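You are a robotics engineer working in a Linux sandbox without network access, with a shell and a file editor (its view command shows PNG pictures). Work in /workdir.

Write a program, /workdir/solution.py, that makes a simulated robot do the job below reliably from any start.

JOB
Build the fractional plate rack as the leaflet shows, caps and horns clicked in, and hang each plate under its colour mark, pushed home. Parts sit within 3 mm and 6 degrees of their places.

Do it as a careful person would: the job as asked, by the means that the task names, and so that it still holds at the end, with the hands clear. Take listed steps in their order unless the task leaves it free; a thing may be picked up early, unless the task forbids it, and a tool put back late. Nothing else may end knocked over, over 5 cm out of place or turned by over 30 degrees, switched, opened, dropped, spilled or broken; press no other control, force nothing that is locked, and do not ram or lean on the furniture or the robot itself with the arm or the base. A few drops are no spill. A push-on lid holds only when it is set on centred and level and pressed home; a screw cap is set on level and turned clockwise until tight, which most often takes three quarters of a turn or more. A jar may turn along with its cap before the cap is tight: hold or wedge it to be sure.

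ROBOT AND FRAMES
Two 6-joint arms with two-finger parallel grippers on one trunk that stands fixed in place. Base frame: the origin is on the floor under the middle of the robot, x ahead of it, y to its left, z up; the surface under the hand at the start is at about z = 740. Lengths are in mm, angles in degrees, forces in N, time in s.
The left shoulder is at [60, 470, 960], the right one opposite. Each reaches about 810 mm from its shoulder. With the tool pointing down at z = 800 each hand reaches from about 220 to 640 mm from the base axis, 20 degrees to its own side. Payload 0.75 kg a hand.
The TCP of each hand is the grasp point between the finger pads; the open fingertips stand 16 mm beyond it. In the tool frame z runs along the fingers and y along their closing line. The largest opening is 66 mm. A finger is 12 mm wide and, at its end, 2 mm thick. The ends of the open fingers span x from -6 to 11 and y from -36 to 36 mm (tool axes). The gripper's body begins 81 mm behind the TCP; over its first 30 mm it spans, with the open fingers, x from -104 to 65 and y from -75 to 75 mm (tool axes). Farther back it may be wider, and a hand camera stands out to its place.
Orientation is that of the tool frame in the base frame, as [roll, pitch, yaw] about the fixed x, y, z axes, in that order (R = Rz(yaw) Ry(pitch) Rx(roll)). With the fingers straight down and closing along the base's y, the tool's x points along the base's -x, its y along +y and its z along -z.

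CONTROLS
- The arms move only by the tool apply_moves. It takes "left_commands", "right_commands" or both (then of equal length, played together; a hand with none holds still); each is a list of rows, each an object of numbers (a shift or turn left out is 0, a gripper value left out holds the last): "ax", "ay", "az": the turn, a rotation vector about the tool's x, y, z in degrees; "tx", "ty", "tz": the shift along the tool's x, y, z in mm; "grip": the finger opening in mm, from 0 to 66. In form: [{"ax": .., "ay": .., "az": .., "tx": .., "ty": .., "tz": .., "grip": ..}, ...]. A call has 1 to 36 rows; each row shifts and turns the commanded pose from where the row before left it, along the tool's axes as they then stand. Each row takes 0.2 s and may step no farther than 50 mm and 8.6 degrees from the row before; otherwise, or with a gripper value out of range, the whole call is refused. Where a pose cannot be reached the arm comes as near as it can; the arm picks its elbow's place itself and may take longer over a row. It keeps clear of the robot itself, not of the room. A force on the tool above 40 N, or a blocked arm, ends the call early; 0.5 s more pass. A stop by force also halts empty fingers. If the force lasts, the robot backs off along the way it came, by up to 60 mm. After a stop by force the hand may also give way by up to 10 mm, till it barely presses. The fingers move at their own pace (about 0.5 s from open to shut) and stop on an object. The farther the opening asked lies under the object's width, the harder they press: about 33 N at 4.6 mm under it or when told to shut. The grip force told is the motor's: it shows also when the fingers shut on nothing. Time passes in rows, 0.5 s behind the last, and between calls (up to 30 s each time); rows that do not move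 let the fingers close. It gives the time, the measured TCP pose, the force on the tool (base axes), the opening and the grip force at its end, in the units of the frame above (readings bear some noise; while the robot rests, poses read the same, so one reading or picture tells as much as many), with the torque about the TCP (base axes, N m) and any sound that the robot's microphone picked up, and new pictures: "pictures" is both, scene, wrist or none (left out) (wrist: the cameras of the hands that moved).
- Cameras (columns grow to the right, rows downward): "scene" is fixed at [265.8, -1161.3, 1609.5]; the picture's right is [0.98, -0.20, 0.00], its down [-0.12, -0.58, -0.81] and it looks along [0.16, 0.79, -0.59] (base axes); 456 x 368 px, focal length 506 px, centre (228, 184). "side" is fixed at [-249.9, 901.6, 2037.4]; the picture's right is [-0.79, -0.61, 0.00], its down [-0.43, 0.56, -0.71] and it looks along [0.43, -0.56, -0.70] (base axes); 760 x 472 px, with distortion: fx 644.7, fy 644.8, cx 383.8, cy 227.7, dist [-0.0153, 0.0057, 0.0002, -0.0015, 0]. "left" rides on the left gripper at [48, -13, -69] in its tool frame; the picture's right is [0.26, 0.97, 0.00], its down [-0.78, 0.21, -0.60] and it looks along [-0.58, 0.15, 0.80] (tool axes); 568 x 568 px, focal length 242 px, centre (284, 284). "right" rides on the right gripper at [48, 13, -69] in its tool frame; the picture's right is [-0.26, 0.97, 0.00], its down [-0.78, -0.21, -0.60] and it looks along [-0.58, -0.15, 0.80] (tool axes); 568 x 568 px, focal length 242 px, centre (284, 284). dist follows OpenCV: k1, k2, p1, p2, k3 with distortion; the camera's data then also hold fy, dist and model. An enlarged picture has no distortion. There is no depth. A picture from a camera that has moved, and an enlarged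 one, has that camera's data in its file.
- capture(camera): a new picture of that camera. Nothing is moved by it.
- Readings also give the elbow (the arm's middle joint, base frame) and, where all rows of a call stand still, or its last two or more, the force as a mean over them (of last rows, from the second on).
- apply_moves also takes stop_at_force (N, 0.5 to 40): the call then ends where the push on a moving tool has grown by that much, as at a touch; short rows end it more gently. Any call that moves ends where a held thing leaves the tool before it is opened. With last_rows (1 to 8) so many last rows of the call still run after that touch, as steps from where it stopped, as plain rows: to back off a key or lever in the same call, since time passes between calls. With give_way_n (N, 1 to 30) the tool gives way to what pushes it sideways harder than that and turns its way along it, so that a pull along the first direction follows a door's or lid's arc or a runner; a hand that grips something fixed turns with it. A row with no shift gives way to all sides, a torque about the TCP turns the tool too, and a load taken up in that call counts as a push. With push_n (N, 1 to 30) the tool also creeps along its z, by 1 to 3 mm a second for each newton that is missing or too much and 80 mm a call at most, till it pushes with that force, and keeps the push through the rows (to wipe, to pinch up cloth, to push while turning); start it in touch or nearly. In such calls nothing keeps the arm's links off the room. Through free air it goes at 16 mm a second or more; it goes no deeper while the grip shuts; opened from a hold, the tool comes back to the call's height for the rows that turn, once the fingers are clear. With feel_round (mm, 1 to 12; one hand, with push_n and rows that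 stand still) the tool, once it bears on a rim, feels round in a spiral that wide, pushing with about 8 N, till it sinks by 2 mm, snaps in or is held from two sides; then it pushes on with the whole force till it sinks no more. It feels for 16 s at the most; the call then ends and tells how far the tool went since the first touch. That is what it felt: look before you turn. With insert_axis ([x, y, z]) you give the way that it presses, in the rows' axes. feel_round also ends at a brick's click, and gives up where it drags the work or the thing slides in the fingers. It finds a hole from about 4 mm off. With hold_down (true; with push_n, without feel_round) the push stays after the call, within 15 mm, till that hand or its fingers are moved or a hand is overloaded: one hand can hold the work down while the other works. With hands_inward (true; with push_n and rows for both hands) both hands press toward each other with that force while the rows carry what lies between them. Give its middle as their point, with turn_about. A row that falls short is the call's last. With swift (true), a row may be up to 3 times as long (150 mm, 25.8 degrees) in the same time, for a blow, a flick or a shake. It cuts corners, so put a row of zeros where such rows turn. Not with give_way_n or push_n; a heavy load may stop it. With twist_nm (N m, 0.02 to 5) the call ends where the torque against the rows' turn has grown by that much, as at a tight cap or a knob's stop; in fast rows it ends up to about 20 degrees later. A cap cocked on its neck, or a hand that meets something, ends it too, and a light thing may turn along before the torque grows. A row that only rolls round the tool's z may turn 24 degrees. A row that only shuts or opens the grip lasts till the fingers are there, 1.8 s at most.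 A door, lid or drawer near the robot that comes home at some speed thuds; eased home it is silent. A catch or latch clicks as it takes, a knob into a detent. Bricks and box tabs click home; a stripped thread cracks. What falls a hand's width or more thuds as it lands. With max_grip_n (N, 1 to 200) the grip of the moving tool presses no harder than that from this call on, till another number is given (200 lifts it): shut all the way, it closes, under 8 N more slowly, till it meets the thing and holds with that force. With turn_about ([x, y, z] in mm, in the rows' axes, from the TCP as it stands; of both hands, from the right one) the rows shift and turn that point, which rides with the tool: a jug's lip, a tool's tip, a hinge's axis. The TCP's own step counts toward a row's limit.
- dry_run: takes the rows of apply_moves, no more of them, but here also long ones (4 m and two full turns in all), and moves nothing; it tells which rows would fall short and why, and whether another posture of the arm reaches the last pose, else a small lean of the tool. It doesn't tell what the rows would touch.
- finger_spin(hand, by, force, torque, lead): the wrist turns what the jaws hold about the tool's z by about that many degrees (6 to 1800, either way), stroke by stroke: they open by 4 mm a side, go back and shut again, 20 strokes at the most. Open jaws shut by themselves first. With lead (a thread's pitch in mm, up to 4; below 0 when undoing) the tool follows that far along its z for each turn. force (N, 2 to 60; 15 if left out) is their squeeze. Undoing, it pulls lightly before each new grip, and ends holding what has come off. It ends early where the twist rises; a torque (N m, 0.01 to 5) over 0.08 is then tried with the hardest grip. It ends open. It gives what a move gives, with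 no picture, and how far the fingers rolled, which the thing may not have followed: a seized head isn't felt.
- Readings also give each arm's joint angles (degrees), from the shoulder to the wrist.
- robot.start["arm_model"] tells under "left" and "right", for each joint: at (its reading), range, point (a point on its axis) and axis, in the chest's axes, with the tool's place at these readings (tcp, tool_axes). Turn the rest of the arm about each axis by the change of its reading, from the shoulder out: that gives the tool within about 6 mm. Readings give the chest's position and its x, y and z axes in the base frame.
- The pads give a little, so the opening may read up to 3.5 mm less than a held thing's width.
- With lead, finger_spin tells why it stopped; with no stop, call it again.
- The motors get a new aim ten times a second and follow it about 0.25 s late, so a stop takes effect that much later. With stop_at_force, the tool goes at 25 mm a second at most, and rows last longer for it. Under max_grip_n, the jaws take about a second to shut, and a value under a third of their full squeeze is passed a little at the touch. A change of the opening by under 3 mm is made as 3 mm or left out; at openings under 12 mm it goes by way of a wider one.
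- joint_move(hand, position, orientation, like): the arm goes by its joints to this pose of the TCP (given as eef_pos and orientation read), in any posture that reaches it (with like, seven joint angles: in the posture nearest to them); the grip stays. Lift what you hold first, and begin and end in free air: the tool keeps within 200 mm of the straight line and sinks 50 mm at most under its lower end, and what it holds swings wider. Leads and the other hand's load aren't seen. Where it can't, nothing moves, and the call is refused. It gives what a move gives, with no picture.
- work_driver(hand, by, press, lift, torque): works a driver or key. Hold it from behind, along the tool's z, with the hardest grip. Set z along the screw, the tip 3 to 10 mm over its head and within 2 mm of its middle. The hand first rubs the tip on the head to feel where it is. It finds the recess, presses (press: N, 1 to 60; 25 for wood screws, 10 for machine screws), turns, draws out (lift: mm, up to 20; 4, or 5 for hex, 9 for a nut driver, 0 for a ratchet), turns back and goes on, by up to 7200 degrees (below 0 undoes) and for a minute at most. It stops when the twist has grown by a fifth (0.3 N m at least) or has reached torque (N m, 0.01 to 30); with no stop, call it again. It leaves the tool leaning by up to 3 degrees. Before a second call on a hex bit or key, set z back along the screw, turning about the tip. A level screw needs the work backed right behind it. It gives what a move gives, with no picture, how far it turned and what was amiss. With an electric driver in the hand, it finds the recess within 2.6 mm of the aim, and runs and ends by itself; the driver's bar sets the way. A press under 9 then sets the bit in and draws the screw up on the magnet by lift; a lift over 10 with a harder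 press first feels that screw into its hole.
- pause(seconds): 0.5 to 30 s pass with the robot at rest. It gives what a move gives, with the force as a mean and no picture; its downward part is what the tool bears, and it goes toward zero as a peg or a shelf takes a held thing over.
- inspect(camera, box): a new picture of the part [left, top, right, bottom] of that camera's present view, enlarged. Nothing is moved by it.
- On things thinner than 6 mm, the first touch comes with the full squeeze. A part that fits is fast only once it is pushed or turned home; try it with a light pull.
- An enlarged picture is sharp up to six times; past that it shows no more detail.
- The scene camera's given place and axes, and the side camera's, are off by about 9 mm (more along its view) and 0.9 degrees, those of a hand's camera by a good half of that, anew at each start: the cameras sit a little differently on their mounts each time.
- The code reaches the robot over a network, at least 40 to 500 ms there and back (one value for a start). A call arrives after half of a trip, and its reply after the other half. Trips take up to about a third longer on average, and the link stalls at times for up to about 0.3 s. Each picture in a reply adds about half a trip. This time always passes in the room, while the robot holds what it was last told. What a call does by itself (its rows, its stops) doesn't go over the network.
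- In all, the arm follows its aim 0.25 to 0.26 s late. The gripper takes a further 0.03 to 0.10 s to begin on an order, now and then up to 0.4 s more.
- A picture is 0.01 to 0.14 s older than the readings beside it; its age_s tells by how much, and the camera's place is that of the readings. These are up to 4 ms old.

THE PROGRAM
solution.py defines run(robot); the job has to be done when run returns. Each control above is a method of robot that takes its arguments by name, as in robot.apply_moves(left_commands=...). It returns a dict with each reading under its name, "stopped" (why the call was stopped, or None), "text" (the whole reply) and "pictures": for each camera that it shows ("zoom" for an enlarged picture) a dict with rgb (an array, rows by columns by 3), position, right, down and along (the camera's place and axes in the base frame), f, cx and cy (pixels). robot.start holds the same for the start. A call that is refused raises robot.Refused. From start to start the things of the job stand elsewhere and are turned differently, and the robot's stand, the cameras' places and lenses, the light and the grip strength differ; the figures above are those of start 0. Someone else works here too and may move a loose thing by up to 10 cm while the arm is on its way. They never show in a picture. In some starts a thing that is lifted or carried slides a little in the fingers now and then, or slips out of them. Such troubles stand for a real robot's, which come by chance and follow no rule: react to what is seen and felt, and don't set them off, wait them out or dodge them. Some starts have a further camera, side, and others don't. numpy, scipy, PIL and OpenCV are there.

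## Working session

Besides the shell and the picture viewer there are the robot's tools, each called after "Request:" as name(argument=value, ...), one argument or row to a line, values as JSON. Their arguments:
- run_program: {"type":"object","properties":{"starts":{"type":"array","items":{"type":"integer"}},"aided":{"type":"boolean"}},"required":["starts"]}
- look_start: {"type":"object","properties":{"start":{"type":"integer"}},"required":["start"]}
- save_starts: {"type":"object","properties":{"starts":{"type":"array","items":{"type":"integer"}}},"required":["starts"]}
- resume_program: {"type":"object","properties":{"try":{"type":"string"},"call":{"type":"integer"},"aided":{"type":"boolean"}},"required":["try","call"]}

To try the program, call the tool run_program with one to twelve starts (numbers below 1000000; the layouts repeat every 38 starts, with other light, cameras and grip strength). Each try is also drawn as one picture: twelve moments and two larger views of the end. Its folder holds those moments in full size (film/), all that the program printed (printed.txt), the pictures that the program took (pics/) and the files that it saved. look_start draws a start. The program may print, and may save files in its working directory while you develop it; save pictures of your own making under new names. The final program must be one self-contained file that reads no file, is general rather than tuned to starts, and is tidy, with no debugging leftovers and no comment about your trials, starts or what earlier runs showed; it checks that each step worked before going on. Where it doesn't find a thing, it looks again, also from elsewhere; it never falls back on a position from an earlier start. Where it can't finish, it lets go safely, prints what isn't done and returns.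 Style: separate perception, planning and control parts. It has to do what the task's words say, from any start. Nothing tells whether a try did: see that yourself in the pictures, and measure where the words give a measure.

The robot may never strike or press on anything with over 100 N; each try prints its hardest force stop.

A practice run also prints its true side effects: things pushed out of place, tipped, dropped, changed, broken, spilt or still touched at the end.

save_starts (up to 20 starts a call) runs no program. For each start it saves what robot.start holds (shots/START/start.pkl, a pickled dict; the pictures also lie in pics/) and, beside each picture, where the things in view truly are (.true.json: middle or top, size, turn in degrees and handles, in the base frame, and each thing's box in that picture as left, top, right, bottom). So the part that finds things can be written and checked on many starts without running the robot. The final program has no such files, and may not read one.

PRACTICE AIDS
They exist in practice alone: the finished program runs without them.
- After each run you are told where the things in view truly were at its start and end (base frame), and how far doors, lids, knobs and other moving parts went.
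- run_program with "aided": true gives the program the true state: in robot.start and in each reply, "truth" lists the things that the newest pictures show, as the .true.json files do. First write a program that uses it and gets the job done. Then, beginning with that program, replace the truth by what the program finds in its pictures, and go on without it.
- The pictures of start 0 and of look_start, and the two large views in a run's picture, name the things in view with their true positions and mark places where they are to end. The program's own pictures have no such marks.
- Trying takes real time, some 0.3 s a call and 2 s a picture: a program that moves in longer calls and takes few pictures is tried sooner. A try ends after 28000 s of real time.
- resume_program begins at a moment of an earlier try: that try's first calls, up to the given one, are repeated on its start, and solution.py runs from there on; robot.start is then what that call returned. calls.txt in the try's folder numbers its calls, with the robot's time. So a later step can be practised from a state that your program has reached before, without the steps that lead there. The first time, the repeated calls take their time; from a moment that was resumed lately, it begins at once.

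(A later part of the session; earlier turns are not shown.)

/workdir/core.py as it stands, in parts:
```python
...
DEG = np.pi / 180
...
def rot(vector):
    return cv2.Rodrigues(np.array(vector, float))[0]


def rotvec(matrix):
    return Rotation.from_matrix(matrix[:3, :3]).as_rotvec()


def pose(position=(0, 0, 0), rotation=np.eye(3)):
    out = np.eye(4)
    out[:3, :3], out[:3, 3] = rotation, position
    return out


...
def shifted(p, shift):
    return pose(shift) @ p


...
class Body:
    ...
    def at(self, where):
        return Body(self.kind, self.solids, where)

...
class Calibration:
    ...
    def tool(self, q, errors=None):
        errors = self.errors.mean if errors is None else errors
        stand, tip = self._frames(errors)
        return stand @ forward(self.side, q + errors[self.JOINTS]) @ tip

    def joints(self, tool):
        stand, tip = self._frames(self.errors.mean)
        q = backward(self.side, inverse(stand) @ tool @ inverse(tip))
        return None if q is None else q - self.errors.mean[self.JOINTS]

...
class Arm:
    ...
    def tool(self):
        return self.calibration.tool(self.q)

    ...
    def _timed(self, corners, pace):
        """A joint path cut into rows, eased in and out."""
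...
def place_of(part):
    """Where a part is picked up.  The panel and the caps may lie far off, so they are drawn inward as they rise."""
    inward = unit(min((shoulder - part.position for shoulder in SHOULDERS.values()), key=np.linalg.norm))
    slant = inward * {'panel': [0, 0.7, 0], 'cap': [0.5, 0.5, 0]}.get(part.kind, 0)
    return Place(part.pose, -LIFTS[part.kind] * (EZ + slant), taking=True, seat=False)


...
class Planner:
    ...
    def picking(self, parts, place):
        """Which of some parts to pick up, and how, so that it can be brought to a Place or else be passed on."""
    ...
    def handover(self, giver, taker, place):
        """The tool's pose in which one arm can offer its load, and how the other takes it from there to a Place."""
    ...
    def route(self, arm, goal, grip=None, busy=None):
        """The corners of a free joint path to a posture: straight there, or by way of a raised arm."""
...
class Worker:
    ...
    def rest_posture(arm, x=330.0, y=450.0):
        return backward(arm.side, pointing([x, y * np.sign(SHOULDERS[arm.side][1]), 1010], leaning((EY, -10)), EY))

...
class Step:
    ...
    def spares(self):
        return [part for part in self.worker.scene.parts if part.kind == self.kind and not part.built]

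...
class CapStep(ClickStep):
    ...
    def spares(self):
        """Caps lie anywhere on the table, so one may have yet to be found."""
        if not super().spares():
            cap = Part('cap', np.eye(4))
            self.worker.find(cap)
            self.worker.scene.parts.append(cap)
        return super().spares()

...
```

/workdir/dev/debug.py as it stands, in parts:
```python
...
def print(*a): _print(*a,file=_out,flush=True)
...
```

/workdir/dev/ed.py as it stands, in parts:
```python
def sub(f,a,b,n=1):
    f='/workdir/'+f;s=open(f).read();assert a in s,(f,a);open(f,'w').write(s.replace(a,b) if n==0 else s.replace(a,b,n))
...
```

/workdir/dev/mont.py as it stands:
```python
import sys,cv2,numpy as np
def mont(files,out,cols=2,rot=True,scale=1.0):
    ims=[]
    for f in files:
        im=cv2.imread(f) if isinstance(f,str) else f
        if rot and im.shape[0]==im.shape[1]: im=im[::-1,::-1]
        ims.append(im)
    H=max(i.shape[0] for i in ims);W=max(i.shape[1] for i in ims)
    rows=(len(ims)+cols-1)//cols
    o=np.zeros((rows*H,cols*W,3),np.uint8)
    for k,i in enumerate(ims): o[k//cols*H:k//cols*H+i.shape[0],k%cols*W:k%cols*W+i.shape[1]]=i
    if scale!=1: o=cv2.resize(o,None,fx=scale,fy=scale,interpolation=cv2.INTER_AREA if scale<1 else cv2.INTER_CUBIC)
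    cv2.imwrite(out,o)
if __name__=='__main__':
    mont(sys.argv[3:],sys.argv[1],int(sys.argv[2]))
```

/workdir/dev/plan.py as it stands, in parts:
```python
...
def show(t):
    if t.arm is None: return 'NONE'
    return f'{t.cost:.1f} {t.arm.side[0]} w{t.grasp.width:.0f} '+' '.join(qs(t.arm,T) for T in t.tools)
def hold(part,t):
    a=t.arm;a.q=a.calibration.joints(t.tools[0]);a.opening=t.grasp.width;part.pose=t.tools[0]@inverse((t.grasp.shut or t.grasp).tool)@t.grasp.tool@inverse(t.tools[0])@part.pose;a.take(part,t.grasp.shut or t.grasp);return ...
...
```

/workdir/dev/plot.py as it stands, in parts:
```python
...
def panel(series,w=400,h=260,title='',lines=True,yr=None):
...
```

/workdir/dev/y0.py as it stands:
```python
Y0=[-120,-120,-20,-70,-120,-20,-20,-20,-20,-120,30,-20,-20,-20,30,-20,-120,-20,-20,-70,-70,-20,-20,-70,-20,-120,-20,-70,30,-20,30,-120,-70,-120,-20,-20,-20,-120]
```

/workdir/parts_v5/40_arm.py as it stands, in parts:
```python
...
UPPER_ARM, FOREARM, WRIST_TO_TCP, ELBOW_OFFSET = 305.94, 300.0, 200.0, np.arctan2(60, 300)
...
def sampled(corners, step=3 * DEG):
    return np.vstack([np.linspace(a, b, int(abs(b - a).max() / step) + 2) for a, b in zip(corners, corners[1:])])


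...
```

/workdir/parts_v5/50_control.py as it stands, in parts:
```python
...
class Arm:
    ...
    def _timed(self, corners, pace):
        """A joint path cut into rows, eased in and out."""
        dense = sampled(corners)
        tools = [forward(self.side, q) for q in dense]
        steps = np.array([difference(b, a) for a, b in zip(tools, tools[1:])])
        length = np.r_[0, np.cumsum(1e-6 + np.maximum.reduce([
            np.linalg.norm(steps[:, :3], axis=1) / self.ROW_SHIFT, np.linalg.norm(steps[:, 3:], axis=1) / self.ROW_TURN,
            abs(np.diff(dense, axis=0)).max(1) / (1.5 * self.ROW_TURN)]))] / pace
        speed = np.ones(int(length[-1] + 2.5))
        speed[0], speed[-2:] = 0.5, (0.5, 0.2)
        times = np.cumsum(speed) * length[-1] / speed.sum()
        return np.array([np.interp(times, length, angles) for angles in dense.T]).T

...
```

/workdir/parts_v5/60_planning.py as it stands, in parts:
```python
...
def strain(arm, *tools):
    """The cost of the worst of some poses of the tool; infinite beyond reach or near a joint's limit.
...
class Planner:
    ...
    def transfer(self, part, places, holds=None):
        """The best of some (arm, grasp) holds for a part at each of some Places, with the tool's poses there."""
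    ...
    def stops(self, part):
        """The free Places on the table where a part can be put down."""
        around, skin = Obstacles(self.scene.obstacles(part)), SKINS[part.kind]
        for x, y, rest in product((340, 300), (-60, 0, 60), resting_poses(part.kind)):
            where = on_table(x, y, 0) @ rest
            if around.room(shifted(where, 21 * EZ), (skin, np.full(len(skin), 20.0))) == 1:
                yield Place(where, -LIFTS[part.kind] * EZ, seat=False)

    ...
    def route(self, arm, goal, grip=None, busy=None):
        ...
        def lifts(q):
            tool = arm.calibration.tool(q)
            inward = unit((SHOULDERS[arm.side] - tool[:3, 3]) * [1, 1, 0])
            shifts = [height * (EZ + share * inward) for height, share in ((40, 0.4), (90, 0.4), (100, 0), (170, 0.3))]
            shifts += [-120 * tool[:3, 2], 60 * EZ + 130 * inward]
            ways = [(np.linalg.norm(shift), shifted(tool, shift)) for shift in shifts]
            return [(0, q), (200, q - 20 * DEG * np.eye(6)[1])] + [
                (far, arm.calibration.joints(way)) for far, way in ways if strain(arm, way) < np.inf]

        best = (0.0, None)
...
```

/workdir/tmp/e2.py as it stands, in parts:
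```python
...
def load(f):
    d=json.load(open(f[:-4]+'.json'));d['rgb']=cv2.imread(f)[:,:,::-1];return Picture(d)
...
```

```bash
cd /workdir && cat dev/plan.py | head -40; dev/lg 41 137 152 106 | cut -c1-200
```

```text
from g import *
from y0 import Y0
import time,json,glob,os
class R: pass
def setup(s):
    r=R();r.start=pickle.load(open(f'/workdir/shots/{s}/start.pkl','rb'));w=Worker(r)
    sc=Scene(pose([490,Y0[s],740]));T={}
    for f in glob.glob(f'/workdir/shots/{s}/**/*.true.json',recursive=True):
        j=json.load(open(f))
        for t in (j if isinstance(j,list) else j.get('things',j)): T[(t['name'],tuple(round(x) for x in t['centre']))]=t
    for t in T.values():
        if 'cap' in t['name']: sc.parts.append(Part('cap',on_table(*t['centre'][:2],t['yaw']*DEG,11)))
        if 'panel' in t['name'] and t['tilt']==90: sc.parts[0].pose=on_table(*t['centre'][:2],(t['yaw']+90)*DEG,t['centre'][2]-790)
    LF=pickle.load(open('/workdir/dev/leaflets.pkl','rb'))[s];sc.bystanders.append(Body('leaflet',leaflet_solids(),LF[0]));sc.panel.pose=LF[1]
    w.scene=w.sight.scene=sc;w.planner=Planner(sc,w.arms)
    for a in w.arms.values(): a.q=w.rest_posture(a)
    return w
def qs(arm,T): return ','.join(str(int(round(v))) for v in arm.calibration.joints(T)[2:]/DEG)+'z'+','.join(f'{v:.1f}' for v in T[:3,2])
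def show(t):
    if t.arm is None: return 'NONE'
    return f'{t.cost:.1f} {t.arm.side[0]} w{t.grasp.width:.0f} '+' '.join(qs(t.arm,T) for T in t.tools)
def hold(part,t):
    a=t.arm;a.q=a.calibration.joints(t.tools[0]);a.opening=t.grasp.width;part.pose=t.tools[0]@inverse((t.grasp.shut or t.grasp).tool)@t.grasp.tool@inverse(t.tools[0])@part.pose;a.take(part,t.grasp.shut or t.grasp);return a
def dry(s,upto=19,verbose=True):
    w=setup(s);pl=w.planner;job=Job(w);out=[]
    for k,st in enumerate(job.steps[:upto]):
        t0=time.time();free=[p for p in w.scene.parts if p.kind==st.kind and not p.built]
        try: part,t=pl.picking(free,st.place)
        except Trouble as e: print(' ',s,k,'NONE',e,[(p.position.round(),(rotvec(p.pose)/DEG).round()) for p in free],flush=True);st.part=free[0];free[0].pose=st.seat;free[0].built=True;continue
        txt=show(t);a=hold(part,t);t=pl.placing(a,st.place)
        if not t.arm:
            try:
                if st.kind!='cap':
                  for _ in range(2):
                    T,t=pl.handover(a,a.twin,st.place);txt+=' HANDOVER '+qs(a,T)+f' {T[:3,3].round()} > '+show(t);a.held=None;part.pose=T@a.hold
                    a=hold(part,t);t=pl.placing(a,st.place)
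                    if t.arm: break
                else:
                    p,t=pl.stopover(part,st.place,partial(pl.placing,a));txt+=f' STOPOVER {p.pose[:3,3]} '+show(t);part.pose=p.pose;t=pl.transfer(part,[place_of(part),st.place])
                txt+=' > '+show(t)
137 r move 48 err [-0.1 -0.2 -0.8 0. -0. -0.2] F[5. 3.3 -5.] g29.9
137 carry 0.5 right w30.2 q[39 42 63 -2 72 -49] z[0.1 -0. -1.]
137 ### DROP cap after 93 row 2 of 13
139 r move 28 err [-0.5 -2. -2.1 -0.4 0.2 -0.2] F[-0.4 -0.3 -5.6] g0.0
the right cap: the cap has slipped from the fingers
141 rack q0.75 sure 2.1 d[0.3 0.3 0. 0. 0. 0.1] at [0. 0. 0.] [0. 0. 0.] 
141 search for cap [([0, 167, 110], 91.0, 0), ([-185, -323, 7], 10.0, 180)]
147 meas cap q0.88/268 d[-1.9 4.5 -0.1 -0.5 0.1 9.9] at [-185.7 -323.3 3.9] r[115.6 137.6 -0.6] err [-0.7 -0.2 0.4] yaw 10.0 tilt 180 
147 search cap [(0.88, 268, [-186, -323, 4])]
the right cap: the cap is out of reach
149 rack q0.75 sure 1.7 d[0.1 0.3 0. 0. 0. 0.] at [0. 0. 0.] [0. 0. 0.] 
149 search for cap [([0, 167, 110], 91.0, 0), ([-185, -323, 7], 10.0, 180)]
151 bear right q0.38/88 [0. 0.1 0.2 -0. 0. -0.] BAD
151 meas cap q0.78/123 d[8.1 -8.8 -6.9 -9.2 -0.7 -11.4] at [-186.5 -326.8 3.6] r[-6.4 7.8 100.1] err [-1.5 -4.4 -6.8] yaw 10.0 tilt 180 
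151 search cap [(0.78, 123, [-186, -327, 4])]
the right cap: the cap is out of reach
```

View /workdir/runs/041_start110/film.png

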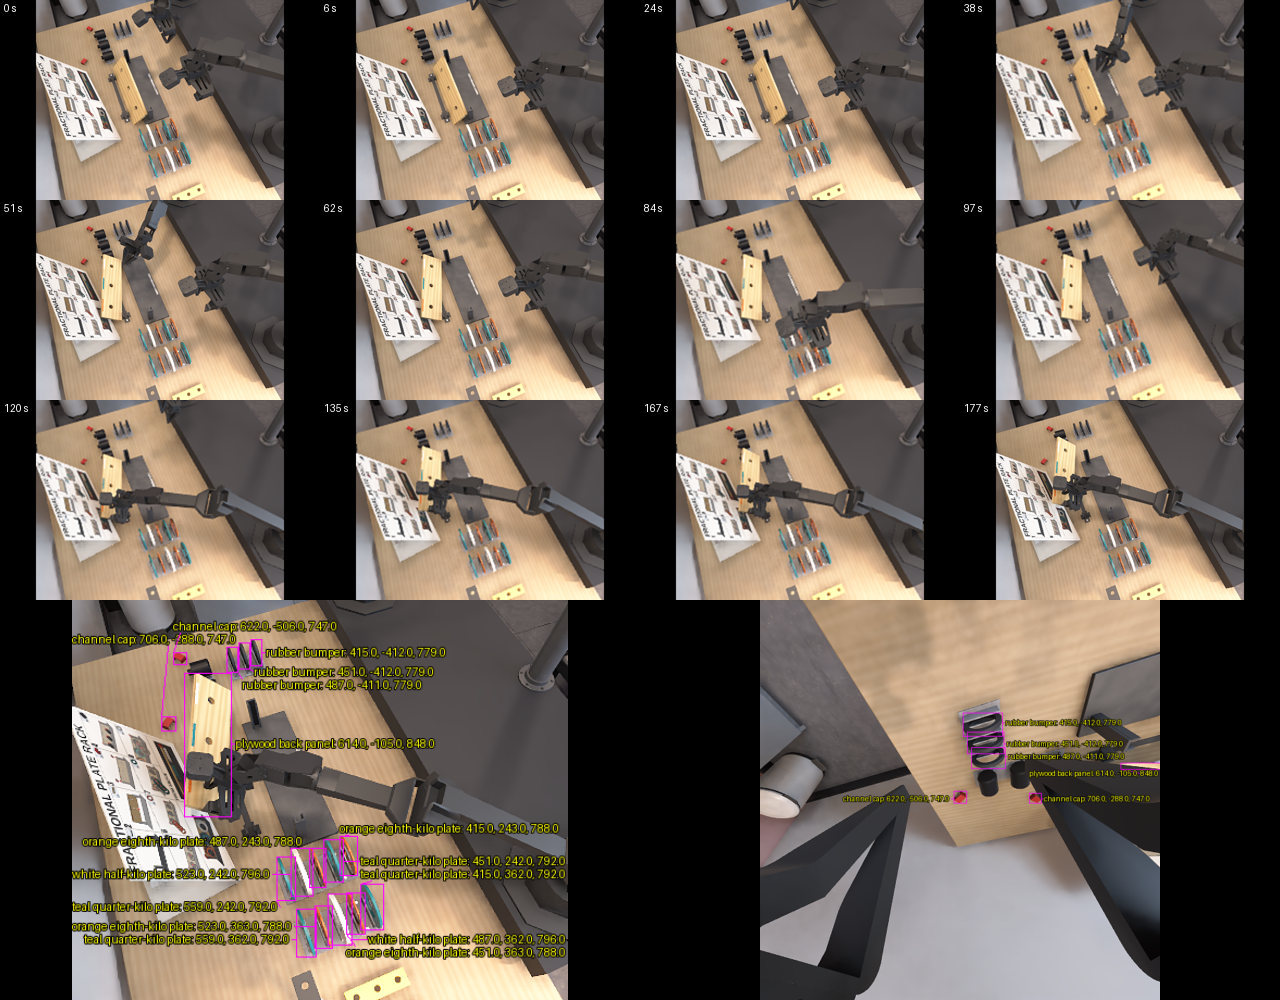

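```bash
cd /workdir && sed -n '/^\[76 /,/^\[83 /p' runs/041_start110/log.txt | cut -c1-250; sed -n 76,80p runs/041_start110/calls.txt | cut -c1-900; ls runs/041_start110/pics | tail -5; cat parts/40_arm.py | sed -n '/^class Drive/,$p'
```

```text
[76 122s]   l move 47 err [-1.   0.8 -1.7  0.   0.  -0.2] dq[  4 -47 125   9 -75  -8] F[-17.6  15.2  -1.1] g47.9
[77 127s]   r move 295 err [-0.7  0.8 -0.7  0.9 -0.1 -0.2] dq[-46 -21  32  94 -28 -34] F[6.5 0.3 2.9] g65.8
[78 128s]    TEXT stopped in row 4 (left hand): the force on the tool passed its limit at 40 N (the readings are from after the stop); the commanded pose is now the measured one
the panel: the left arm has met something
[80 130s]    bear left q0.00/0 [0. 0. 0. 0. 0. 0.]
[81 130s]    bear right q0.66/443 [ 0.5 -0.1 -0.2  0.  -0.1 -0. ]
[81 130s]  rack q0.23 sure 1.6 d[-0.7  1.1  0.   0.   0.   0.1] at [0. 0. 0.] [0. 0. 0.] BAD
[82 135s]    TEXT stopped in row 4 (left hand): the force on the tool passed its limit at 40 N (the readings are from after the stop); the commanded pose is now the measured one
the panel: the left arm has met something
[84 136s]    bear left q0.00/0 [0. 0. 0. 0. 0. 0.]
[85 136s]    bear right q0.67/444 [ 0.2 -0.  -0.2  0.   0.  -0. ]
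[85 136s]  rack q0.24 sure 2.0 d[-0.6  1.1  0.   0.   0.   0.1] at [0. 0. 0.] [0. 0. 0.] BAD
[86 141s]    TEXT stopped in row 3 (left hand): the force on the tool passed its limit at 40 N (the readings are from after the stop); the commanded pose is now the measured one
the panel: the left arm has met something
[88 143s]    bear left q0.00/0 [0. 0. 0. 0. 0. 0.]
[89 143s]    bear right q0.66/443 [ 0.1 -0.1 -0.2  0.   0.  -0. ]
[89 143s]  rack q0.24 sure 2.3 d[-0.8  1.2  0.   0.   0.   0.1] at [0. 0. 0.] [0. 0. 0.] BAD
[90 148s]    TEXT stopped in row 3 (left hand): the force on the tool passed its limit at 40 N (the readings are from after the stop); the commanded pose is now the measured one
the panel: the left arm has met something
[92 149s]    bear left q0.00/0 [0. 0. 0. 0. 0. 0.]
[93 149s]    bear right q0.66/444 [ 0.1 -0.1 -0.1  0.   0.   0. ]
[93 149s]  rack q0.23 sure 2.4 d[-0.7  1.2  0.   0.   0.   0.1] at [0. 0. 0.] [0. 0. 0.] BAD
[94 155s]    TEXT stopped in row 3 (left hand): the force on the tool passed its limit at 40 N (the readings are from after the stop); the commanded pose is now the measured one
the panel: the left arm has met something
[96 156s]    bear left q0.00/0 [0. 0. 0. 0. 0. 0.]
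[97 156s]    bear right q0.67/445 [ 0.1 -0.1 -0.1  0.   0.   0. ]
[97 156s]  rack q0.24 sure 2.7 d[-0.8  1.3  0.   0.   0.   0.1] at [0. 0. 0.] [0. 0. 0.] BAD
[98 161s]    TEXT stopped in row 3 (left hand): the force on the tool passed its limit at 51 N (the readings are from after the stop); the commanded pose is now the measured one
the panel: the left arm has met something
[100 162s]    bear left q0.00/0 [0. 0. 0. 0. 0. 0.]
[101 162s]    bear right q0.66/445 [ 0.1 -0.1 -0.1  0.   0.   0. ]
[101 162s]  rack q0.24 sure 2.7 d[-0.8  1.3  0.   0.   0.   0.1] at [0. 0. 0.] [0. 0. 0.] BAD
[102 167s]    TEXT stopped in row 3 (left hand): the force on the tool passed its limit at 51 N (the readings are from after the stop); the commanded pose is now the measured one
the panel: the left arm has met something
Stopped: the panel could not be put in.
[103 168s]  carry 39.0 left w49.0 q[-36  65  42  18  34 -33] z[ 0.6 -0.2 -0.8]
[104 170s]    TEXT stopped in row 3 (left hand): the force on the tool passed its limit at 46 N (the readings are from after the stop); the commanded pose is now the measured one
[105 171s]  carry 41.4 left w49.0 q[-36  65  42  18  34 -33] z[ 0.6 -0.2 -0.8]
[106 172s]    TEXT stopped in row 3 (left hand): the force on the tool passed its limit at 48 N (the readings are from after the stop); the commanded pose is now the measured one
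[107 174s]  carry 43.7 left w49.0 q[-36  65  42  18  34 -33] z[ 0.6 -0.2 -0.8]
Not done: the panel, the left cap, the right cap, the horn under the white mark, the horn under the orange mark, the horn under the teal mark, the bumper under the orange mark, the bumper under the teal mark, the bumper under the white mark, orange p
[109 177s] cpu 82
76 121.5 s apply_moves
77 127.0 s apply_moves
78 128.3 s apply_moves
79 129.9 s apply_moves
80 130.1 s capture
111_right.png
114_left.json
114_left.png
115_right.json
115_right.png
class Drive:
    """Turns wanted joint angles and forces into rows.

    A joint comes to rest at its command plus its sag, less its play in the direction of its last
    move, less what it yields to a load.  Sag, play and any drift of the commanded pose are learnt
    from the readings.  A load is a point in the tool's frame and the force that the tool exerts there.
    """

    SAG, PLAY, AIM = (slice(k, k + 6) for k in (0, 6, 12))
    SAG_SIGMA, JITTER, LEAST_MOVE = np.full(6, 0.35 * DEG), 0.06 * DEG, 0.15 * DEG
    TREMOR, DRIFT = spread(0.55, 0.15), spread(0.3, 0.03)
    STIFFNESS = 1000 * np.array([75.0, 220.0, 250.0, 70.0, 115.0, 60.0])
    LONGEST_ROW, WIDEST_ROW = 48.0, 8.3 * DEG

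    def __init__(self, side, q):
        self.side, self.lead, self.weight = side, np.zeros(6), None
        self.state = Belief(np.r_[np.zeros(6), np.array([0.37, 0.76, 0.5, 0.22, 0.22, 0.37]) * DEG, np.zeros(6)],
                            np.r_[self.SAG_SIGMA, np.array([4, 10, 6, 3, 3, 4]) * 0.01 * DEG, np.zeros(6)])
        self.restart(q, 4.0)

    def _yielded(self, q, load):
        if load is None:
            return np.zeros(6)
        point, force = load
        wrench = np.r_[force, np.cross(forward(self.side, q)[:3, :3] @ point, force)]
        return wrench @ pose_slopes(partial(forward, self.side), q) / self.STIFFNESS

    def _play(self, q):
        """The shoulder's play grows with the reach, and the tool's tremor shakes some of each joint's away."""
        to_joints = np.linalg.inv(pose_slopes(partial(forward, self.side), q))
        reach = UPPER_ARM * np.sin(q[1] + ELBOW_OFFSET) + FOREARM * np.sin(q[1] + q[2])
        play = self.state.mean[self.PLAY] * [1, 0.3 + reach / 640, 1, 1, 1, 1]
        return np.maximum(play - 0.5 * np.sqrt(np.diag(to_joints @ self.TREMOR @ to_joints.T)), 0.02 * DEG)

    def _toward(self, q):
        """The rows that take the commanded pose to where it brings the joints to some angles."""
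        command = q + self.lead * self._play(q) - self.state.mean[self.SAG] + self._yielded(q, self.weight)
        start, way, rows = self.aim, difference(forward(self.side, command), self.aim), []
        count = int(max(np.linalg.norm(way[:3]) / self.LONGEST_ROW, np.linalg.norm(way[3:]) / self.WIDEST_ROW)) + 1
        for k in range(1, count + 1):
            aim = moved(start, way * k / count)
            step, self.aim = inverse(self.aim) @ aim, aim
            rows.append(dict(zip(('tx', 'ty', 'tz', 'ax', 'ay', 'az'), np.r_[step[:3, 3], rotvec(step) / DEG].tolist())))
        return rows

    def moving(self, path):
        """The rows that take the joints along a path that begins where they are."""
        rows = []
        for before, q in zip(path, path[1:]):
            self.lead = np.clip(self.lead + 2 * (q - before) / self.LEAST_MOVE, -1, 1)
            self.state.fade(self.SAG, np.exp(-abs(q - before)[1:5].sum() / (120 * DEG)), self.SAG_SIGMA)
            rows += self._toward(q)
        return rows

    def pressing(self, q, point, force):
        """The fewest rows that have the tool, held up where it is, exert a force."""
        before, after, rows = self.pressed, self._yielded(q, (point, force)), []
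        way = difference(forward(self.side, q + after), forward(self.side, q + before))
        for yielded in np.linspace(before, after, int(np.linalg.norm(way[:3]) / 40) + 2)[1:]:
            self.lead = np.clip(yielded / self.LEAST_MOVE, -1, 1)
            rows += self._toward(q + yielded)
        self.pressed = after
        return rows

    def learn(self, q):
        """Takes in where the joints came to rest with nothing in their way."""
        commanded = backward(self.side, self.aim)
        if commanded is None:
            return
        play, to_joints = self._play(q), np.linalg.inv(pose_slopes(partial(forward, self.side), commanded))
        gap = commanded + self.state.mean[self.SAG] - self._yielded(q, self.weight) - q
        driven = abs(self.lead) == 1
        self.lead = np.where(driven, self.lead, np.clip(gap / play, -1, 1))
        astray = np.linalg.norm(forward(self.side, q + gap - self.lead * play)[:3, 3] - forward(self.side, q)[:3, 3])
        self.state.covariance[self.AIM, self.AIM] += self.DRIFT + (astray > 20) * spread(astray, astray / 10)
        self.state.observe(np.c_[np.eye(6), -np.diag(self.lead), to_joints], self.lead * play - gap,
                           to_joints @ self.TREMOR @ to_joints.T + np.diag(np.where(driven, 1, 5) * self.JITTER) ** 2)
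        self.aim = moved(self.aim, self.state.mean[self.AIM])
        self.state.mean[self.AIM] = 0

    def restart(self, q, doubt):
        """Takes the commanded pose to be the measured one, within some millimetres."""
        self.aim, self.pressed = forward(self.side, q), np.zeros(6)
        self.state.fade(self.AIM, 0.0, sigmas(doubt, doubt / 10))

    def bear(self, weight):
        self.weight = weight
        self.state.covariance[self.SAG, self.SAG] += np.diag((self.SAG_SIGMA / 2) ** 2)
```

```bash
cd /workdir && ls runs/041_start110/pics/*.png | tail -12 | tr '\n' ' '; ls runs/041_start110/film | tr '\n' ' '; ./py dev/mont.py tmp/m.png 2 runs/041_start110/pics/114_left.png runs/041_start110/pics/115_right.png $(ls runs/041_start110/film/* | tail -4 | head -2)
```

```text
runs/041_start110/pics/091_left.png runs/041_start110/pics/092_right.png runs/041_start110/pics/096_left.png runs/041_start110/pics/097_right.png runs/041_start110/pics/101_left.png runs/041_start110/pics/102_right.png runs/041_start110/pics/105_left.png runs/041_start110/pics/106_right.png runs/041_start110/pics/110_left.png runs/041_start110/pics/111_right.png runs/041_start110/pics/114_left.png runs/041_start110/pics/115_right.png 00_0s.png 01_6s.png 02_24s.png 03_38s.png 04_51s.png 05_62s.png 06_84s.png 07_97s.png 08_120s.png 09_135s.png 10_167s.png 11_177s.png 
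```

View /workdir/tmp/m.png

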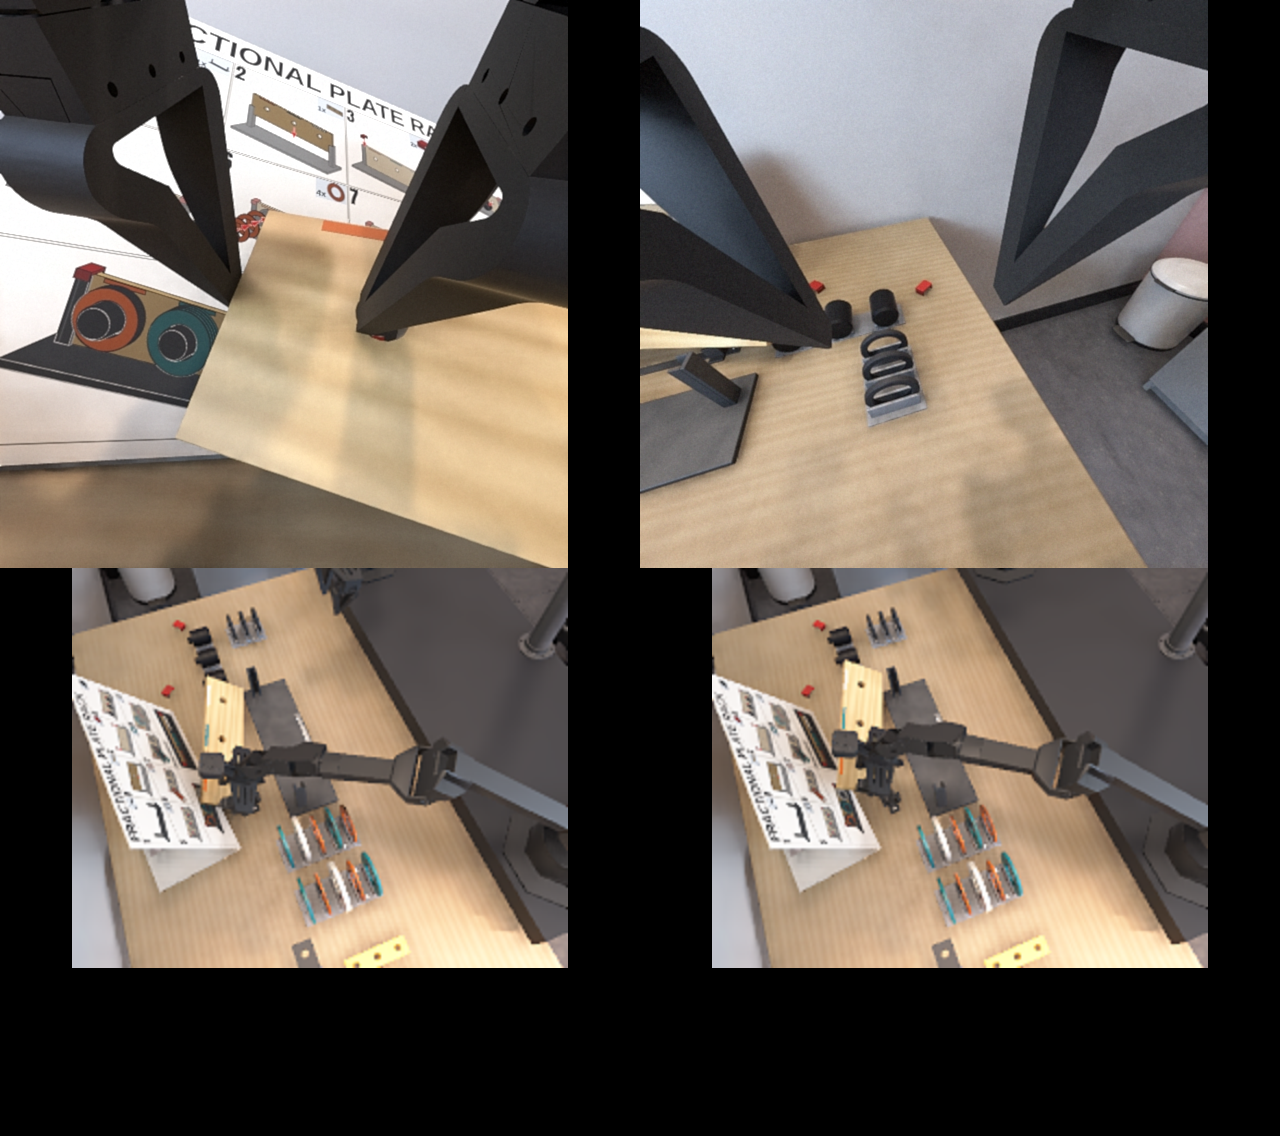

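```bash
cd /workdir && cat > tmp/t1.py <<'EOF'
from plan import *
calls,k,job=pickle.load(open('runs/041_start110/state00.pkl','rb'));w=job.worker;sc=w.scene;pl=w.planner
for a in w.arms.values(): a.q=w.rest_posture(a,300,160)
F=sc.fixtures[1].pose
sc.panel.pose=F@pose([87,-31.4,6.4],rot(np.array([6.8,48,-15.9])*DEG))
st=job.steps[0]
part,t=pl.picking([sc.panel],st.place);print(show(t))
a=hold(part,t);a.q=a.calibration.joints(shifted(a.tool,-place_of(part).way_in));part.pose=a.tool@a.hold
print(a.q/DEG)
offer,t=pl.handover(a,a.twin,st.place);print(show(t))
g=a.calibration.joints(offer);c=pl.route(a,g)
for q in c: print((q/DEG).round(),a.calibration.tool(q)[:3,3].round())
for q in a._timed(c,1)[:7]: print((q/DEG).round(),a.calibration.tool(q)[:3,3].round())
EOF
./py tmp/t1.py; grep -h "passed its limit" runs/0[234]*/log.txt | wc -l;  grep -l "passed its limit" runs/0[234]*/log.txt
```

```text
13.5 l w49 44,21,33,-36z0.6,-0.2,-0.7
[-38.18  63.98  35.15  17.74  41.84 -32.37]
1.7 r w12 77,68,72,-31z-0.4,0.8,-0.4
[-38.  64.  35.  18.  42. -32.] [653.  57. 842.]
[-38.  41.  47.  15.  53. -28.] [ 611.   86. 1012.]
[-43.  17.  88.   5.  49. -15.] [449. 121. 971.]
[-43.  17.  88.   5.  49. -15.] [449. 121. 971.]
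[-38.  62.  36.  17.  43. -32.] [651.  59. 861.]
[-38.  57.  39.  17.  45. -31.] [645.  63. 898.]
[-38.  52.  42.  16.  48. -30.] [636.  69. 935.]
[-38.  47.  44.  15.  50. -29.] [626.  76. 971.]
[-38.  42.  47.  15.  52. -28.] [ 613.   85. 1006.]
[-39.  36.  56.  13.  52. -25.] [ 581.   88. 1005.]
[-41.  30.  65.  10.  51. -22.] [545.  93. 996.]
40
runs/020_start10/log.txt
runs/022_start10/log.txt
runs/023_start2/log.txt
runs/025_start2/log.txt
runs/027_start101/log.txt
runs/031_start10/log.txt
runs/031_start2/log.txt
runs/035_start2/log.txt
runs/035_start3/log.txt
runs/041_start110/log.txt
```

```bash
cd /workdir && cat > solution.py <<'EOF'
import numpy as np
from scipy.spatial.transform import Rotation as R
def run(robot):
    r=robot.start
    def go(d,n):
        nonlocal r
        A=R.from_euler('xyz',r['left_orientation'],degrees=True).as_matrix()
        t=A.T@np.array(d)/n
        r=robot.apply_moves(left_commands=[dict(tx=t[0],ty=t[1],tz=t[2])]*n)
        print(d,n,r['stopped'],r['left_eef_pos'],r['left_wrist_force'],r['left_torque'],np.round(r['left_joint angles']))
    print(r['left_eef_pos'],r['left_wrist_force'])
    for k in range(5): go([-7,6,35],6)
    go([35,-30,-175],20)
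    for n in (16,10,7,5):
        p=np.array(r['left_eef_pos'])
        go([-35,30,175],n)
        go((p-r['left_eef_pos']).tolist(),20)
EOF
```

```text
(no output)
```

Request:
resume_program(
  try="041_start110",
  call=77,
  aided=true,
)

```text
start 110: the program ran to its end; ended at 164 s after 14 calls; force stops 4, the hardest at 40 N; side effects: pr panel is still touched; pr panel does not stay where it was left; picture: runs/042_start110/film.png
truly, at the start (base frame, mm): plywood back panel middle [539.0, -19.0, 782.0], turned -90.0 degrees; rubber bumper middle [415.0, -412.0, 779.0], turned -90.0 degrees; orange eighth-kilo plate middle [415.0, 243.0, 788.0], turned -90.0 degrees; orange eighth-kilo plate middle [487.0, 243.0, 788.0], turned -90.0 degrees; orange eighth-kilo plate middle [451.0, 363.0, 788.0], turned -90.0 degrees; orange eighth-kilo plate middle [523.0, 363.0, 788.0], turned -90.0 degrees; rubber bumper middle [451.0, -412.0, 779.0], turned -90.0 degrees; teal quarter-kilo plate middle [451.0, 242.0, 792.0], turned -90.0 degrees; teal quarter-kilo plate middle [559.0, 242.0, 792.0], turned -90.0 degrees; teal quarter-kilo plate middle [415.0, 362.0, 792.0], turned -90.0 degrees; teal quarter-kilo plate middle [559.0, 362.0, 792.0], turned -90.0 degrees; rubber bumper middle [487.0, -411.0, 779.0], turned -90.0 degrees; white half-kilo plate middle [523.0, 242.0, 796.0], turned -90.0 degrees; white half-kilo plate middle [487.0, 362.0, 796.0], turned -90.0 degrees; channel cap middle [706.0, -288.0, 747.0], turned 134.0 degrees; channel cap middle [622.0, -506.0, 747.0], turned 37.0 degrees
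truly, at the end (base frame, mm): plywood back panel middle [595.0, -60.0, 840.0], turned -106.0 degrees; rubber bumper middle [415.0, -412.0, 779.0], turned -90.0 degrees; orange eighth-kilo plate middle [415.0, 243.0, 788.0], turned -90.0 degrees; orange eighth-kilo plate middle [487.0, 243.0, 788.0], turned -90.0 degrees; orange eighth-kilo plate middle [451.0, 363.0, 788.0], turned -90.0 degrees; orange eighth-kilo plate middle [523.0, 363.0, 788.0], turned -90.0 degrees; rubber bumper middle [451.0, -412.0, 779.0], turned -90.0 degrees; teal quarter-kilo plate middle [451.0, 242.0, 792.0], turned -90.0 degrees; teal quarter-kilo plate middle [559.0, 242.0, 792.0], turned -90.0 degrees; teal quarter-kilo plate middle [415.0, 362.0, 792.0], turned -90.0 degrees; teal quarter-kilo plate middle [559.0, 362.0, 792.0], turned -90.0 degrees; rubber bumper middle [487.0, -411.0, 779.0], turned -90.0 degrees; white half-kilo plate middle [523.0, 242.0, 796.0], turned -90.0 degrees; white half-kilo plate middle [487.0, 362.0, 796.0], turned -90.0 degrees; channel cap middle [706.0, -288.0, 747.0], turned 134.0 degrees; channel cap middle [622.0, -506.0, 747.0], turned 37.0 degrees
[653.0, 59.9, 838.9] [-13.1, 11.5, -1.0]
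[-7, 6, 35] 6 None [644.5, 67.2, 851.1] [8.5, -6.0, -7.4] [0.19, -0.08, 0.06] [ 38.  61.   0.  39. -17.  43.  31.]
[-7, 6, 35] 6 None [638.0, 73.0, 889.3] [19.2, -15.1, -5.9] [0.3, -0.24, 0.0] [ 38.  55.   0.  43. -17.  44.  30.]
[-7, 6, 35] 6 None [630.1, 78.8, 925.9] [18.6, -14.0, -4.8] [0.26, -0.21, 0.02] [ 38.  50.   0.  45. -16.  47.  30.]
[-7, 6, 35] 6 None [622.3, 85.0, 959.9] [15.7, -13.0, -3.4] [0.26, -0.26, 0.04] [ 38.  46.   0.  46. -16.  50.  28.]
[-7, 6, 35] 6 None [613.3, 91.9, 992.9] [9.3, -7.3, -4.7] [0.27, -0.23, 0.07] [ 38.  42.   0.  46. -15.  53.  27.]
[35, -30, -175] 20 None [653.8, 59.9, 838.7] [-15.1, 12.6, -0.1] [0.5, -0.01, 0.04] [ 38.  66.   0.  32. -17.  44.  31.]
[-35, 30, 175] 16 None [615.9, 88.6, 992.8] [9.4, -7.5, -4.5] [0.28, -0.26, 0.04] [ 38.  44.   0.  44. -14.  54.  26.]
[37.89999999999998, -28.699999999999996, -154.0999999999999] 20 None [656.9, 55.8, 858.6] [-16.3, 13.0, -1.6] [0.3, -0.22, 0.06] [ 38.  68.   0.  24. -15.  49.  28.]
[-35, 30, 175] 10 stopped in row 3 (left hand): the force on the tool passed its limit at 40 N (the readings are from after the stop); the commanded pose is now the measured one [645.8, 63.8, 832.5] [-16.3, 12.1, -0.8] [0.26, -0.24, 0.01] [ 38.  67.   0.  30. -15.  49.  28.]
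[11.100000000000023, -8.0, 26.100000000000023] 20 stopped in row 9 (left hand): the force on the tool passed its limit at 40 N (the readings are from after the stop); the commanded pose is now the measured one [652.2, 60.0, 859.3] [10.3, -8.2, -3.9] [0.44, -0.02, -0.01] [ 38.  68.   0.  21. -14.  54.  25.]
[-35, 30, 175] 7 stopped in row 3 (left hand): the force on the tool passed its limit at 40 N (the readings are from after the stop); the commanded pose is now the measured one [642.2, 69.6, 852.0] [-1.2, 0.4, 0.6] [0.38, 0.05, 0.07] [ 38.  65.   0.  29. -15.  54.  25.]
[10.0, -9.599999999999994, 7.2999999999999545] 20 None [652.4, 62.7, 896.3] [-6.8, 5.9, 10.9] [0.4, 0.06, -0.01] [ 38.  69.   0.  14. -14.  61.  23.]
[-35, 30, 175] 5 stopped in row 4 (left hand): the force on the tool passed its limit at 40 N (the readings are from after the stop); the commanded pose is now the measured one [637.6, 79.2, 849.5] [4.3, -2.9, -1.0] [0.39, 0.01, -0.08] [ 38.  68.   0.  21. -13.  62.  23.]
[14.799999999999955, -16.5, 46.799999999999955] 20 None [638.6, 77.6, 866.2] [0.3, 0.3, -1.1] [0.47, -0.01, 0.05] [ 38.  71.   0.  12. -13.  68.  21.]
```

```bash
cd /workdir && grep -n "ELBOW_OFFSET\|def sampled" -A1 parts/40_arm.py | head -30; cat > tmp/e1.py <<'EOF'
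from ed import *
sub('parts/50_control.py', '''        """A joint path cut into rows, eased in and out."""
        dense = sampled(corners)
''', '''        """A joint path cut into rows, eased in and out.

        It is slow where the elbow is nearly straight, since the joints' friction then reads as a large force.
        """
        dense = sampled(corners)
        pace = np.clip((np.sin(np.minimum(dense[1:, 2] - ELBOW_OFFSET, 1)) / 0.8) ** 2, min(pace, 0.25), pace)
''')
sub('parts/60_planning.py', '''            ways = [(np.linalg.norm(shift), shifted(tool, shift)) for shift in shifts]
            return [(0, q), (200, q - 20 * DEG * np.eye(6)[1])] + [
                (far, arm.calibration.joints(way)) for far, way in ways if strain(arm, way) < np.inf]
''', '''            ways = [(np.linalg.norm(shift) + 30 * strain(arm, shifted(tool, shift)), shifted(tool, shift))
                    for shift in shifts]
            return [(0, q), (250, q - 20 * DEG * np.eye(6)[1])] + [
                (cost, arm.calibration.joints(way)) for cost, way in ways if cost < np.inf]
''')
EOF
./py tmp/e1.py && ./py dev/build.py dev 19 && cat > tmp/t2.py <<'EOF'
from plan import *
calls,k,job=pickle.load(open('runs/041_start106/state02.pkl','rb'));w=job.worker;sc=w.scene;pl=w.planner
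for a in w.arms.values(): a.q=w.rest_posture(a)
F=sc.fixtures[1].pose
st=job.steps[2];part=st.spares()[0]
part.pose=F@pose([-185.7,-323.3,3.9],rot(np.array([115.6,137.6,-0.6])*DEG))
print(show(pl.transfer(part,[place_of(part)])))
t0=time.time()
for stop in pl.stops(part):
    p=pl.transfer(part,[place_of(part),stop]);o=pl.transfer(part,[place_of(part.at(stop.pose)),st.place])
    if stop.pose[0,3]==340 and stop.pose[1,3]==-60: print(stop.pose[:3,3],(rotvec(stop.pose)/DEG).round(),stop.pose[:3,2].round(1),show(p),'|',show(o))
print(time.time()-t0)
EOF
./py tmp/t2.py
```

```text
8:UPPER_ARM, FOREARM, WRIST_TO_TCP, ELBOW_OFFSET = 305.94, 300.0, 200.0, np.arctan2(60, 300)
9-HAND_BULK = np.array([(0, 0, 10, 28), (0, 0, -40, 73), (0, 75, -92, 31), (0, -75, -92, 31), (-100, 0, -110, 47),
--
15:    return SHOULDERS[side] + UPPER_ARM * rot(EZ * q[0]) @ rot(EY * (q[1] + ELBOW_OFFSET)) @ EZ
16-
--
36:    return np.array([waist, rise - ELBOW_OFFSET, bend + ELBOW_OFFSET, np.arctan2(hand[1, 0], -hand[2, 0]),
37-                     np.arccos(np.clip(hand[0, 0], -1, 1)), np.arctan2(hand[0, 1], hand[0, 2])])
--
48:def sampled(corners, step=3 * DEG):
49-    return np.vstack([np.linspace(a, b, int(abs(b - a).max() / step) + 2) for a, b in zip(corners, corners[1:])])
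--
130:        reach = UPPER_ARM * np.sin(q[1] + ELBOW_OFFSET) + FOREARM * np.sin(q[1] + q[2])
131-        play = self.state.mean[self.PLAY] * [1, 0.3 + reach / 640, 1, 1, 1, 1]
0.1 r w30 114,9,56,16z-0.3,-0.1,-0.9
[340. -60. 751.] [0. 0. 0.] [0. 0. 1.] NONE | 0.1 r w30 90,10,44,-42z0.0,0.2,-1.0 66,10,69,-58z0.0,0.2,-1.0
[340. -60. 751.] [ 0.  0. 30.] [0. 0. 1.] NONE | 0.2 r w30 85,13,50,-75z-0.1,0.2,-1.0 66,10,69,-58z0.0,0.2,-1.0
[340. -60. 751.] [ 0.  0. 60.] [0. 0. 1.] NONE | 0.5 r w30 81,-4,56,91z0.1,-0.0,-1.0 62,5,74,-54z0.0,0.1,-1.0
[340. -60. 751.] [ 0.  0. 90.] [0. 0. 1.] NONE | 0.2 r w30 87,-10,49,67z0.2,-0.0,-1.0 66,10,69,-58z0.0,0.2,-1.0
[340. -60. 751.] [  0.   0. 120.] [0. 0. 1.] NONE | 0.1 r w30 90,-6,43,33z0.2,0.1,-1.0 66,10,69,-58z0.0,0.2,-1.0
[340. -60. 751.] [  0.   0. 150.] [0. 0. 1.] NONE | 0.1 r w30 91,2,41,-5z0.1,0.2,-1.0 66,10,69,-58z0.0,0.2,-1.0
[340.  -60.  750.5] [90.  0.  0.] [ 0. -1.  0.] NONE | 3.7 r w30 110,86,29,58z-0.0,0.6,-0.8 90,64,54,-108z0.0,0.8,-0.6
[340.  -60.  750.5] [88. 24. 24.] [ 0.5 -0.9  0. ] NONE | 3.0 r w30 93,57,52,61z-0.3,0.6,-0.8 90,64,54,-108z0.0,0.8,-0.6
[340.  -60.  750.5] [81. 47. 47.] [ 0.9 -0.5  0. ] NONE | 3.2 r w30 71,40,76,-125z-0.6,0.3,-0.8 91,65,54,70z0.0,0.8,-0.6
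[340.  -60.  750.5] [69. 69. 69.] [ 1. -0.  0.] NONE | 7.2 r w30 58,35,88,-143z-0.6,0.2,-0.8 80,59,67,77z-0.2,0.8,-0.6
[340.  -60.  750.5] [52. 91. 91.] [0.9 0.5 0. ] NONE | NONE
[340.  -60.  750.5] [ 30. 110. 110.] [0.5 0.9 0. ] NONE | NONE
[340.  -60.  750.5] [  0. 127. 127.] [0. 1. 0.] NONE | 7.2 l w30 79,-56,37,-94z-0.2,-0.6,-0.8 35,-33,37,57z0.2,-0.8,-0.6
[340.  -60.  750.5] [  30. -110. -110.] [-0.5  0.9  0. ] NONE | 6.8 r w30 57,-33,88,-42z0.4,-0.5,-0.8 95,69,47,-112z0.1,0.8,-0.6
[340.  -60.  750.5] [ 52. -91. -91.] [-0.9  0.5  0. ] NONE | 4.4 r w30 77,-46,72,127z0.6,-0.4,-0.7 89,58,53,77z0.0,0.7,-0.7
[340.  -60.  750.5] [ 69. -69. -69.] [-1.  0.  0.] NONE | 3.2 r w30 100,-67,47,126z0.7,-0.0,-0.7 89,58,53,77z0.0,0.7,-0.7
[340.  -60.  750.5] [ 81. -47. -47.] [-0.9 -0.5  0. ] NONE | 4.3 r w30 110,-83,28,114z0.6,0.2,-0.8 86,62,61,73z-0.1,0.8,-0.6
[340.  -60.  750.5] [ 88. -24. -24.] [-0.5 -0.9  0. ] NONE | 7.9 r w30 117,133,16,41z0.2,0.6,-0.8 95,69,47,-112z0.1,0.8,-0.6
[340. -60. 744.] [180.   0.   0.] [ 0. -0. -1.] 1.0 r w30 114,9,56,16z-0.3,-0.1,-0.9 99,28,32,119z0.0,0.3,-0.9 | NONE
[340. -60. 744.] [174.  47.   0.] [ 0. -0. -1.] 0.5 r w30 114,9,56,16z-0.3,-0.1,-0.9 90,29,47,89z-0.2,0.3,-0.9 | NONE
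[340. -60. 744.] [156.  90.   0.] [ 0. -0. -1.] 0.6 r w30 114,9,56,16z-0.3,-0.1,-0.9 81,-23,58,-71z0.3,-0.2,-0.9 | NONE
[340. -60. 744.] [127. 127.   0.] [ 0. -0. -1.] 0.5 r w30 114,9,56,16z-0.3,-0.1,-0.9 93,-27,42,-95z0.3,0.0,-0.9 | NONE
[340. -60. 744.] [ 90. 156.   0.] [ 0.  0. -1.] 1.6 r w30 114,9,56,16z-0.3,-0.1,-0.9 101,-21,27,-131z0.3,0.2,-0.9 | NONE
[340. -60. 744.] [ 47. 174.   0.] [ 0.  0. -1.] 2.1 r w21 136,47,29,60z-0.1,0.3,-0.9 81,-23,58,-71z0.3,-0.2,-0.9 | NONE
[340.  -60.  755.1] [ 0. 90.  0.] [1. 0. 0.] NONE | NONE
[340.  -60.  755.1] [-24.  88.  24.] [0.9 0.5 0. ] NONE | NONE
[340.  -60.  755.1] [-47.  81.  47.] [0.5 0.9 0. ] NONE | NONE
[340.  -60.  755.1] [-69.  69.  69.] [0. 1. 0.] 16.4 r w21 136,73,48,-159z-0.1,0.7,-0.7 113,97,33,46z0.0,0.7,-0.7 | NONE
[340.  -60.  755.1] [-91.  52.  91.] [-0.5  0.9  0. ] 15.7 r w21 136,73,48,-159z-0.1,0.7,-0.7 94,62,55,55z-0.4,0.6,-0.7 | NONE
[340.  -60.  755.1] [-110.   30.  110.] [-0.9  0.5  0. ] NONE | NONE
[340.  -60.  755.1] [-127.    0.  127.] [-1.  0.  0.] NONE | NONE
[340.  -60.  755.1] [ 110.   30. -110.] [-0.9 -0.5  0. ] NONE | NONE
[340.  -60.  755.1] [ 91.  52. -91.] [-0.5 -0.9  0. ] NONE | NONE
[340.  -60.  755.1] [ 69.  69. -69.] [-0. -1.  0.] NONE | NONE
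[340.  -60.  755.1] [ 47.  81. -47.] [ 0.5 -0.9  0. ] NONE | NONE
[340.  -60.  755.1] [ 24.  88. -24.] [ 0.9 -0.5  0. ] NONE | NONE
150.43518567085266
```

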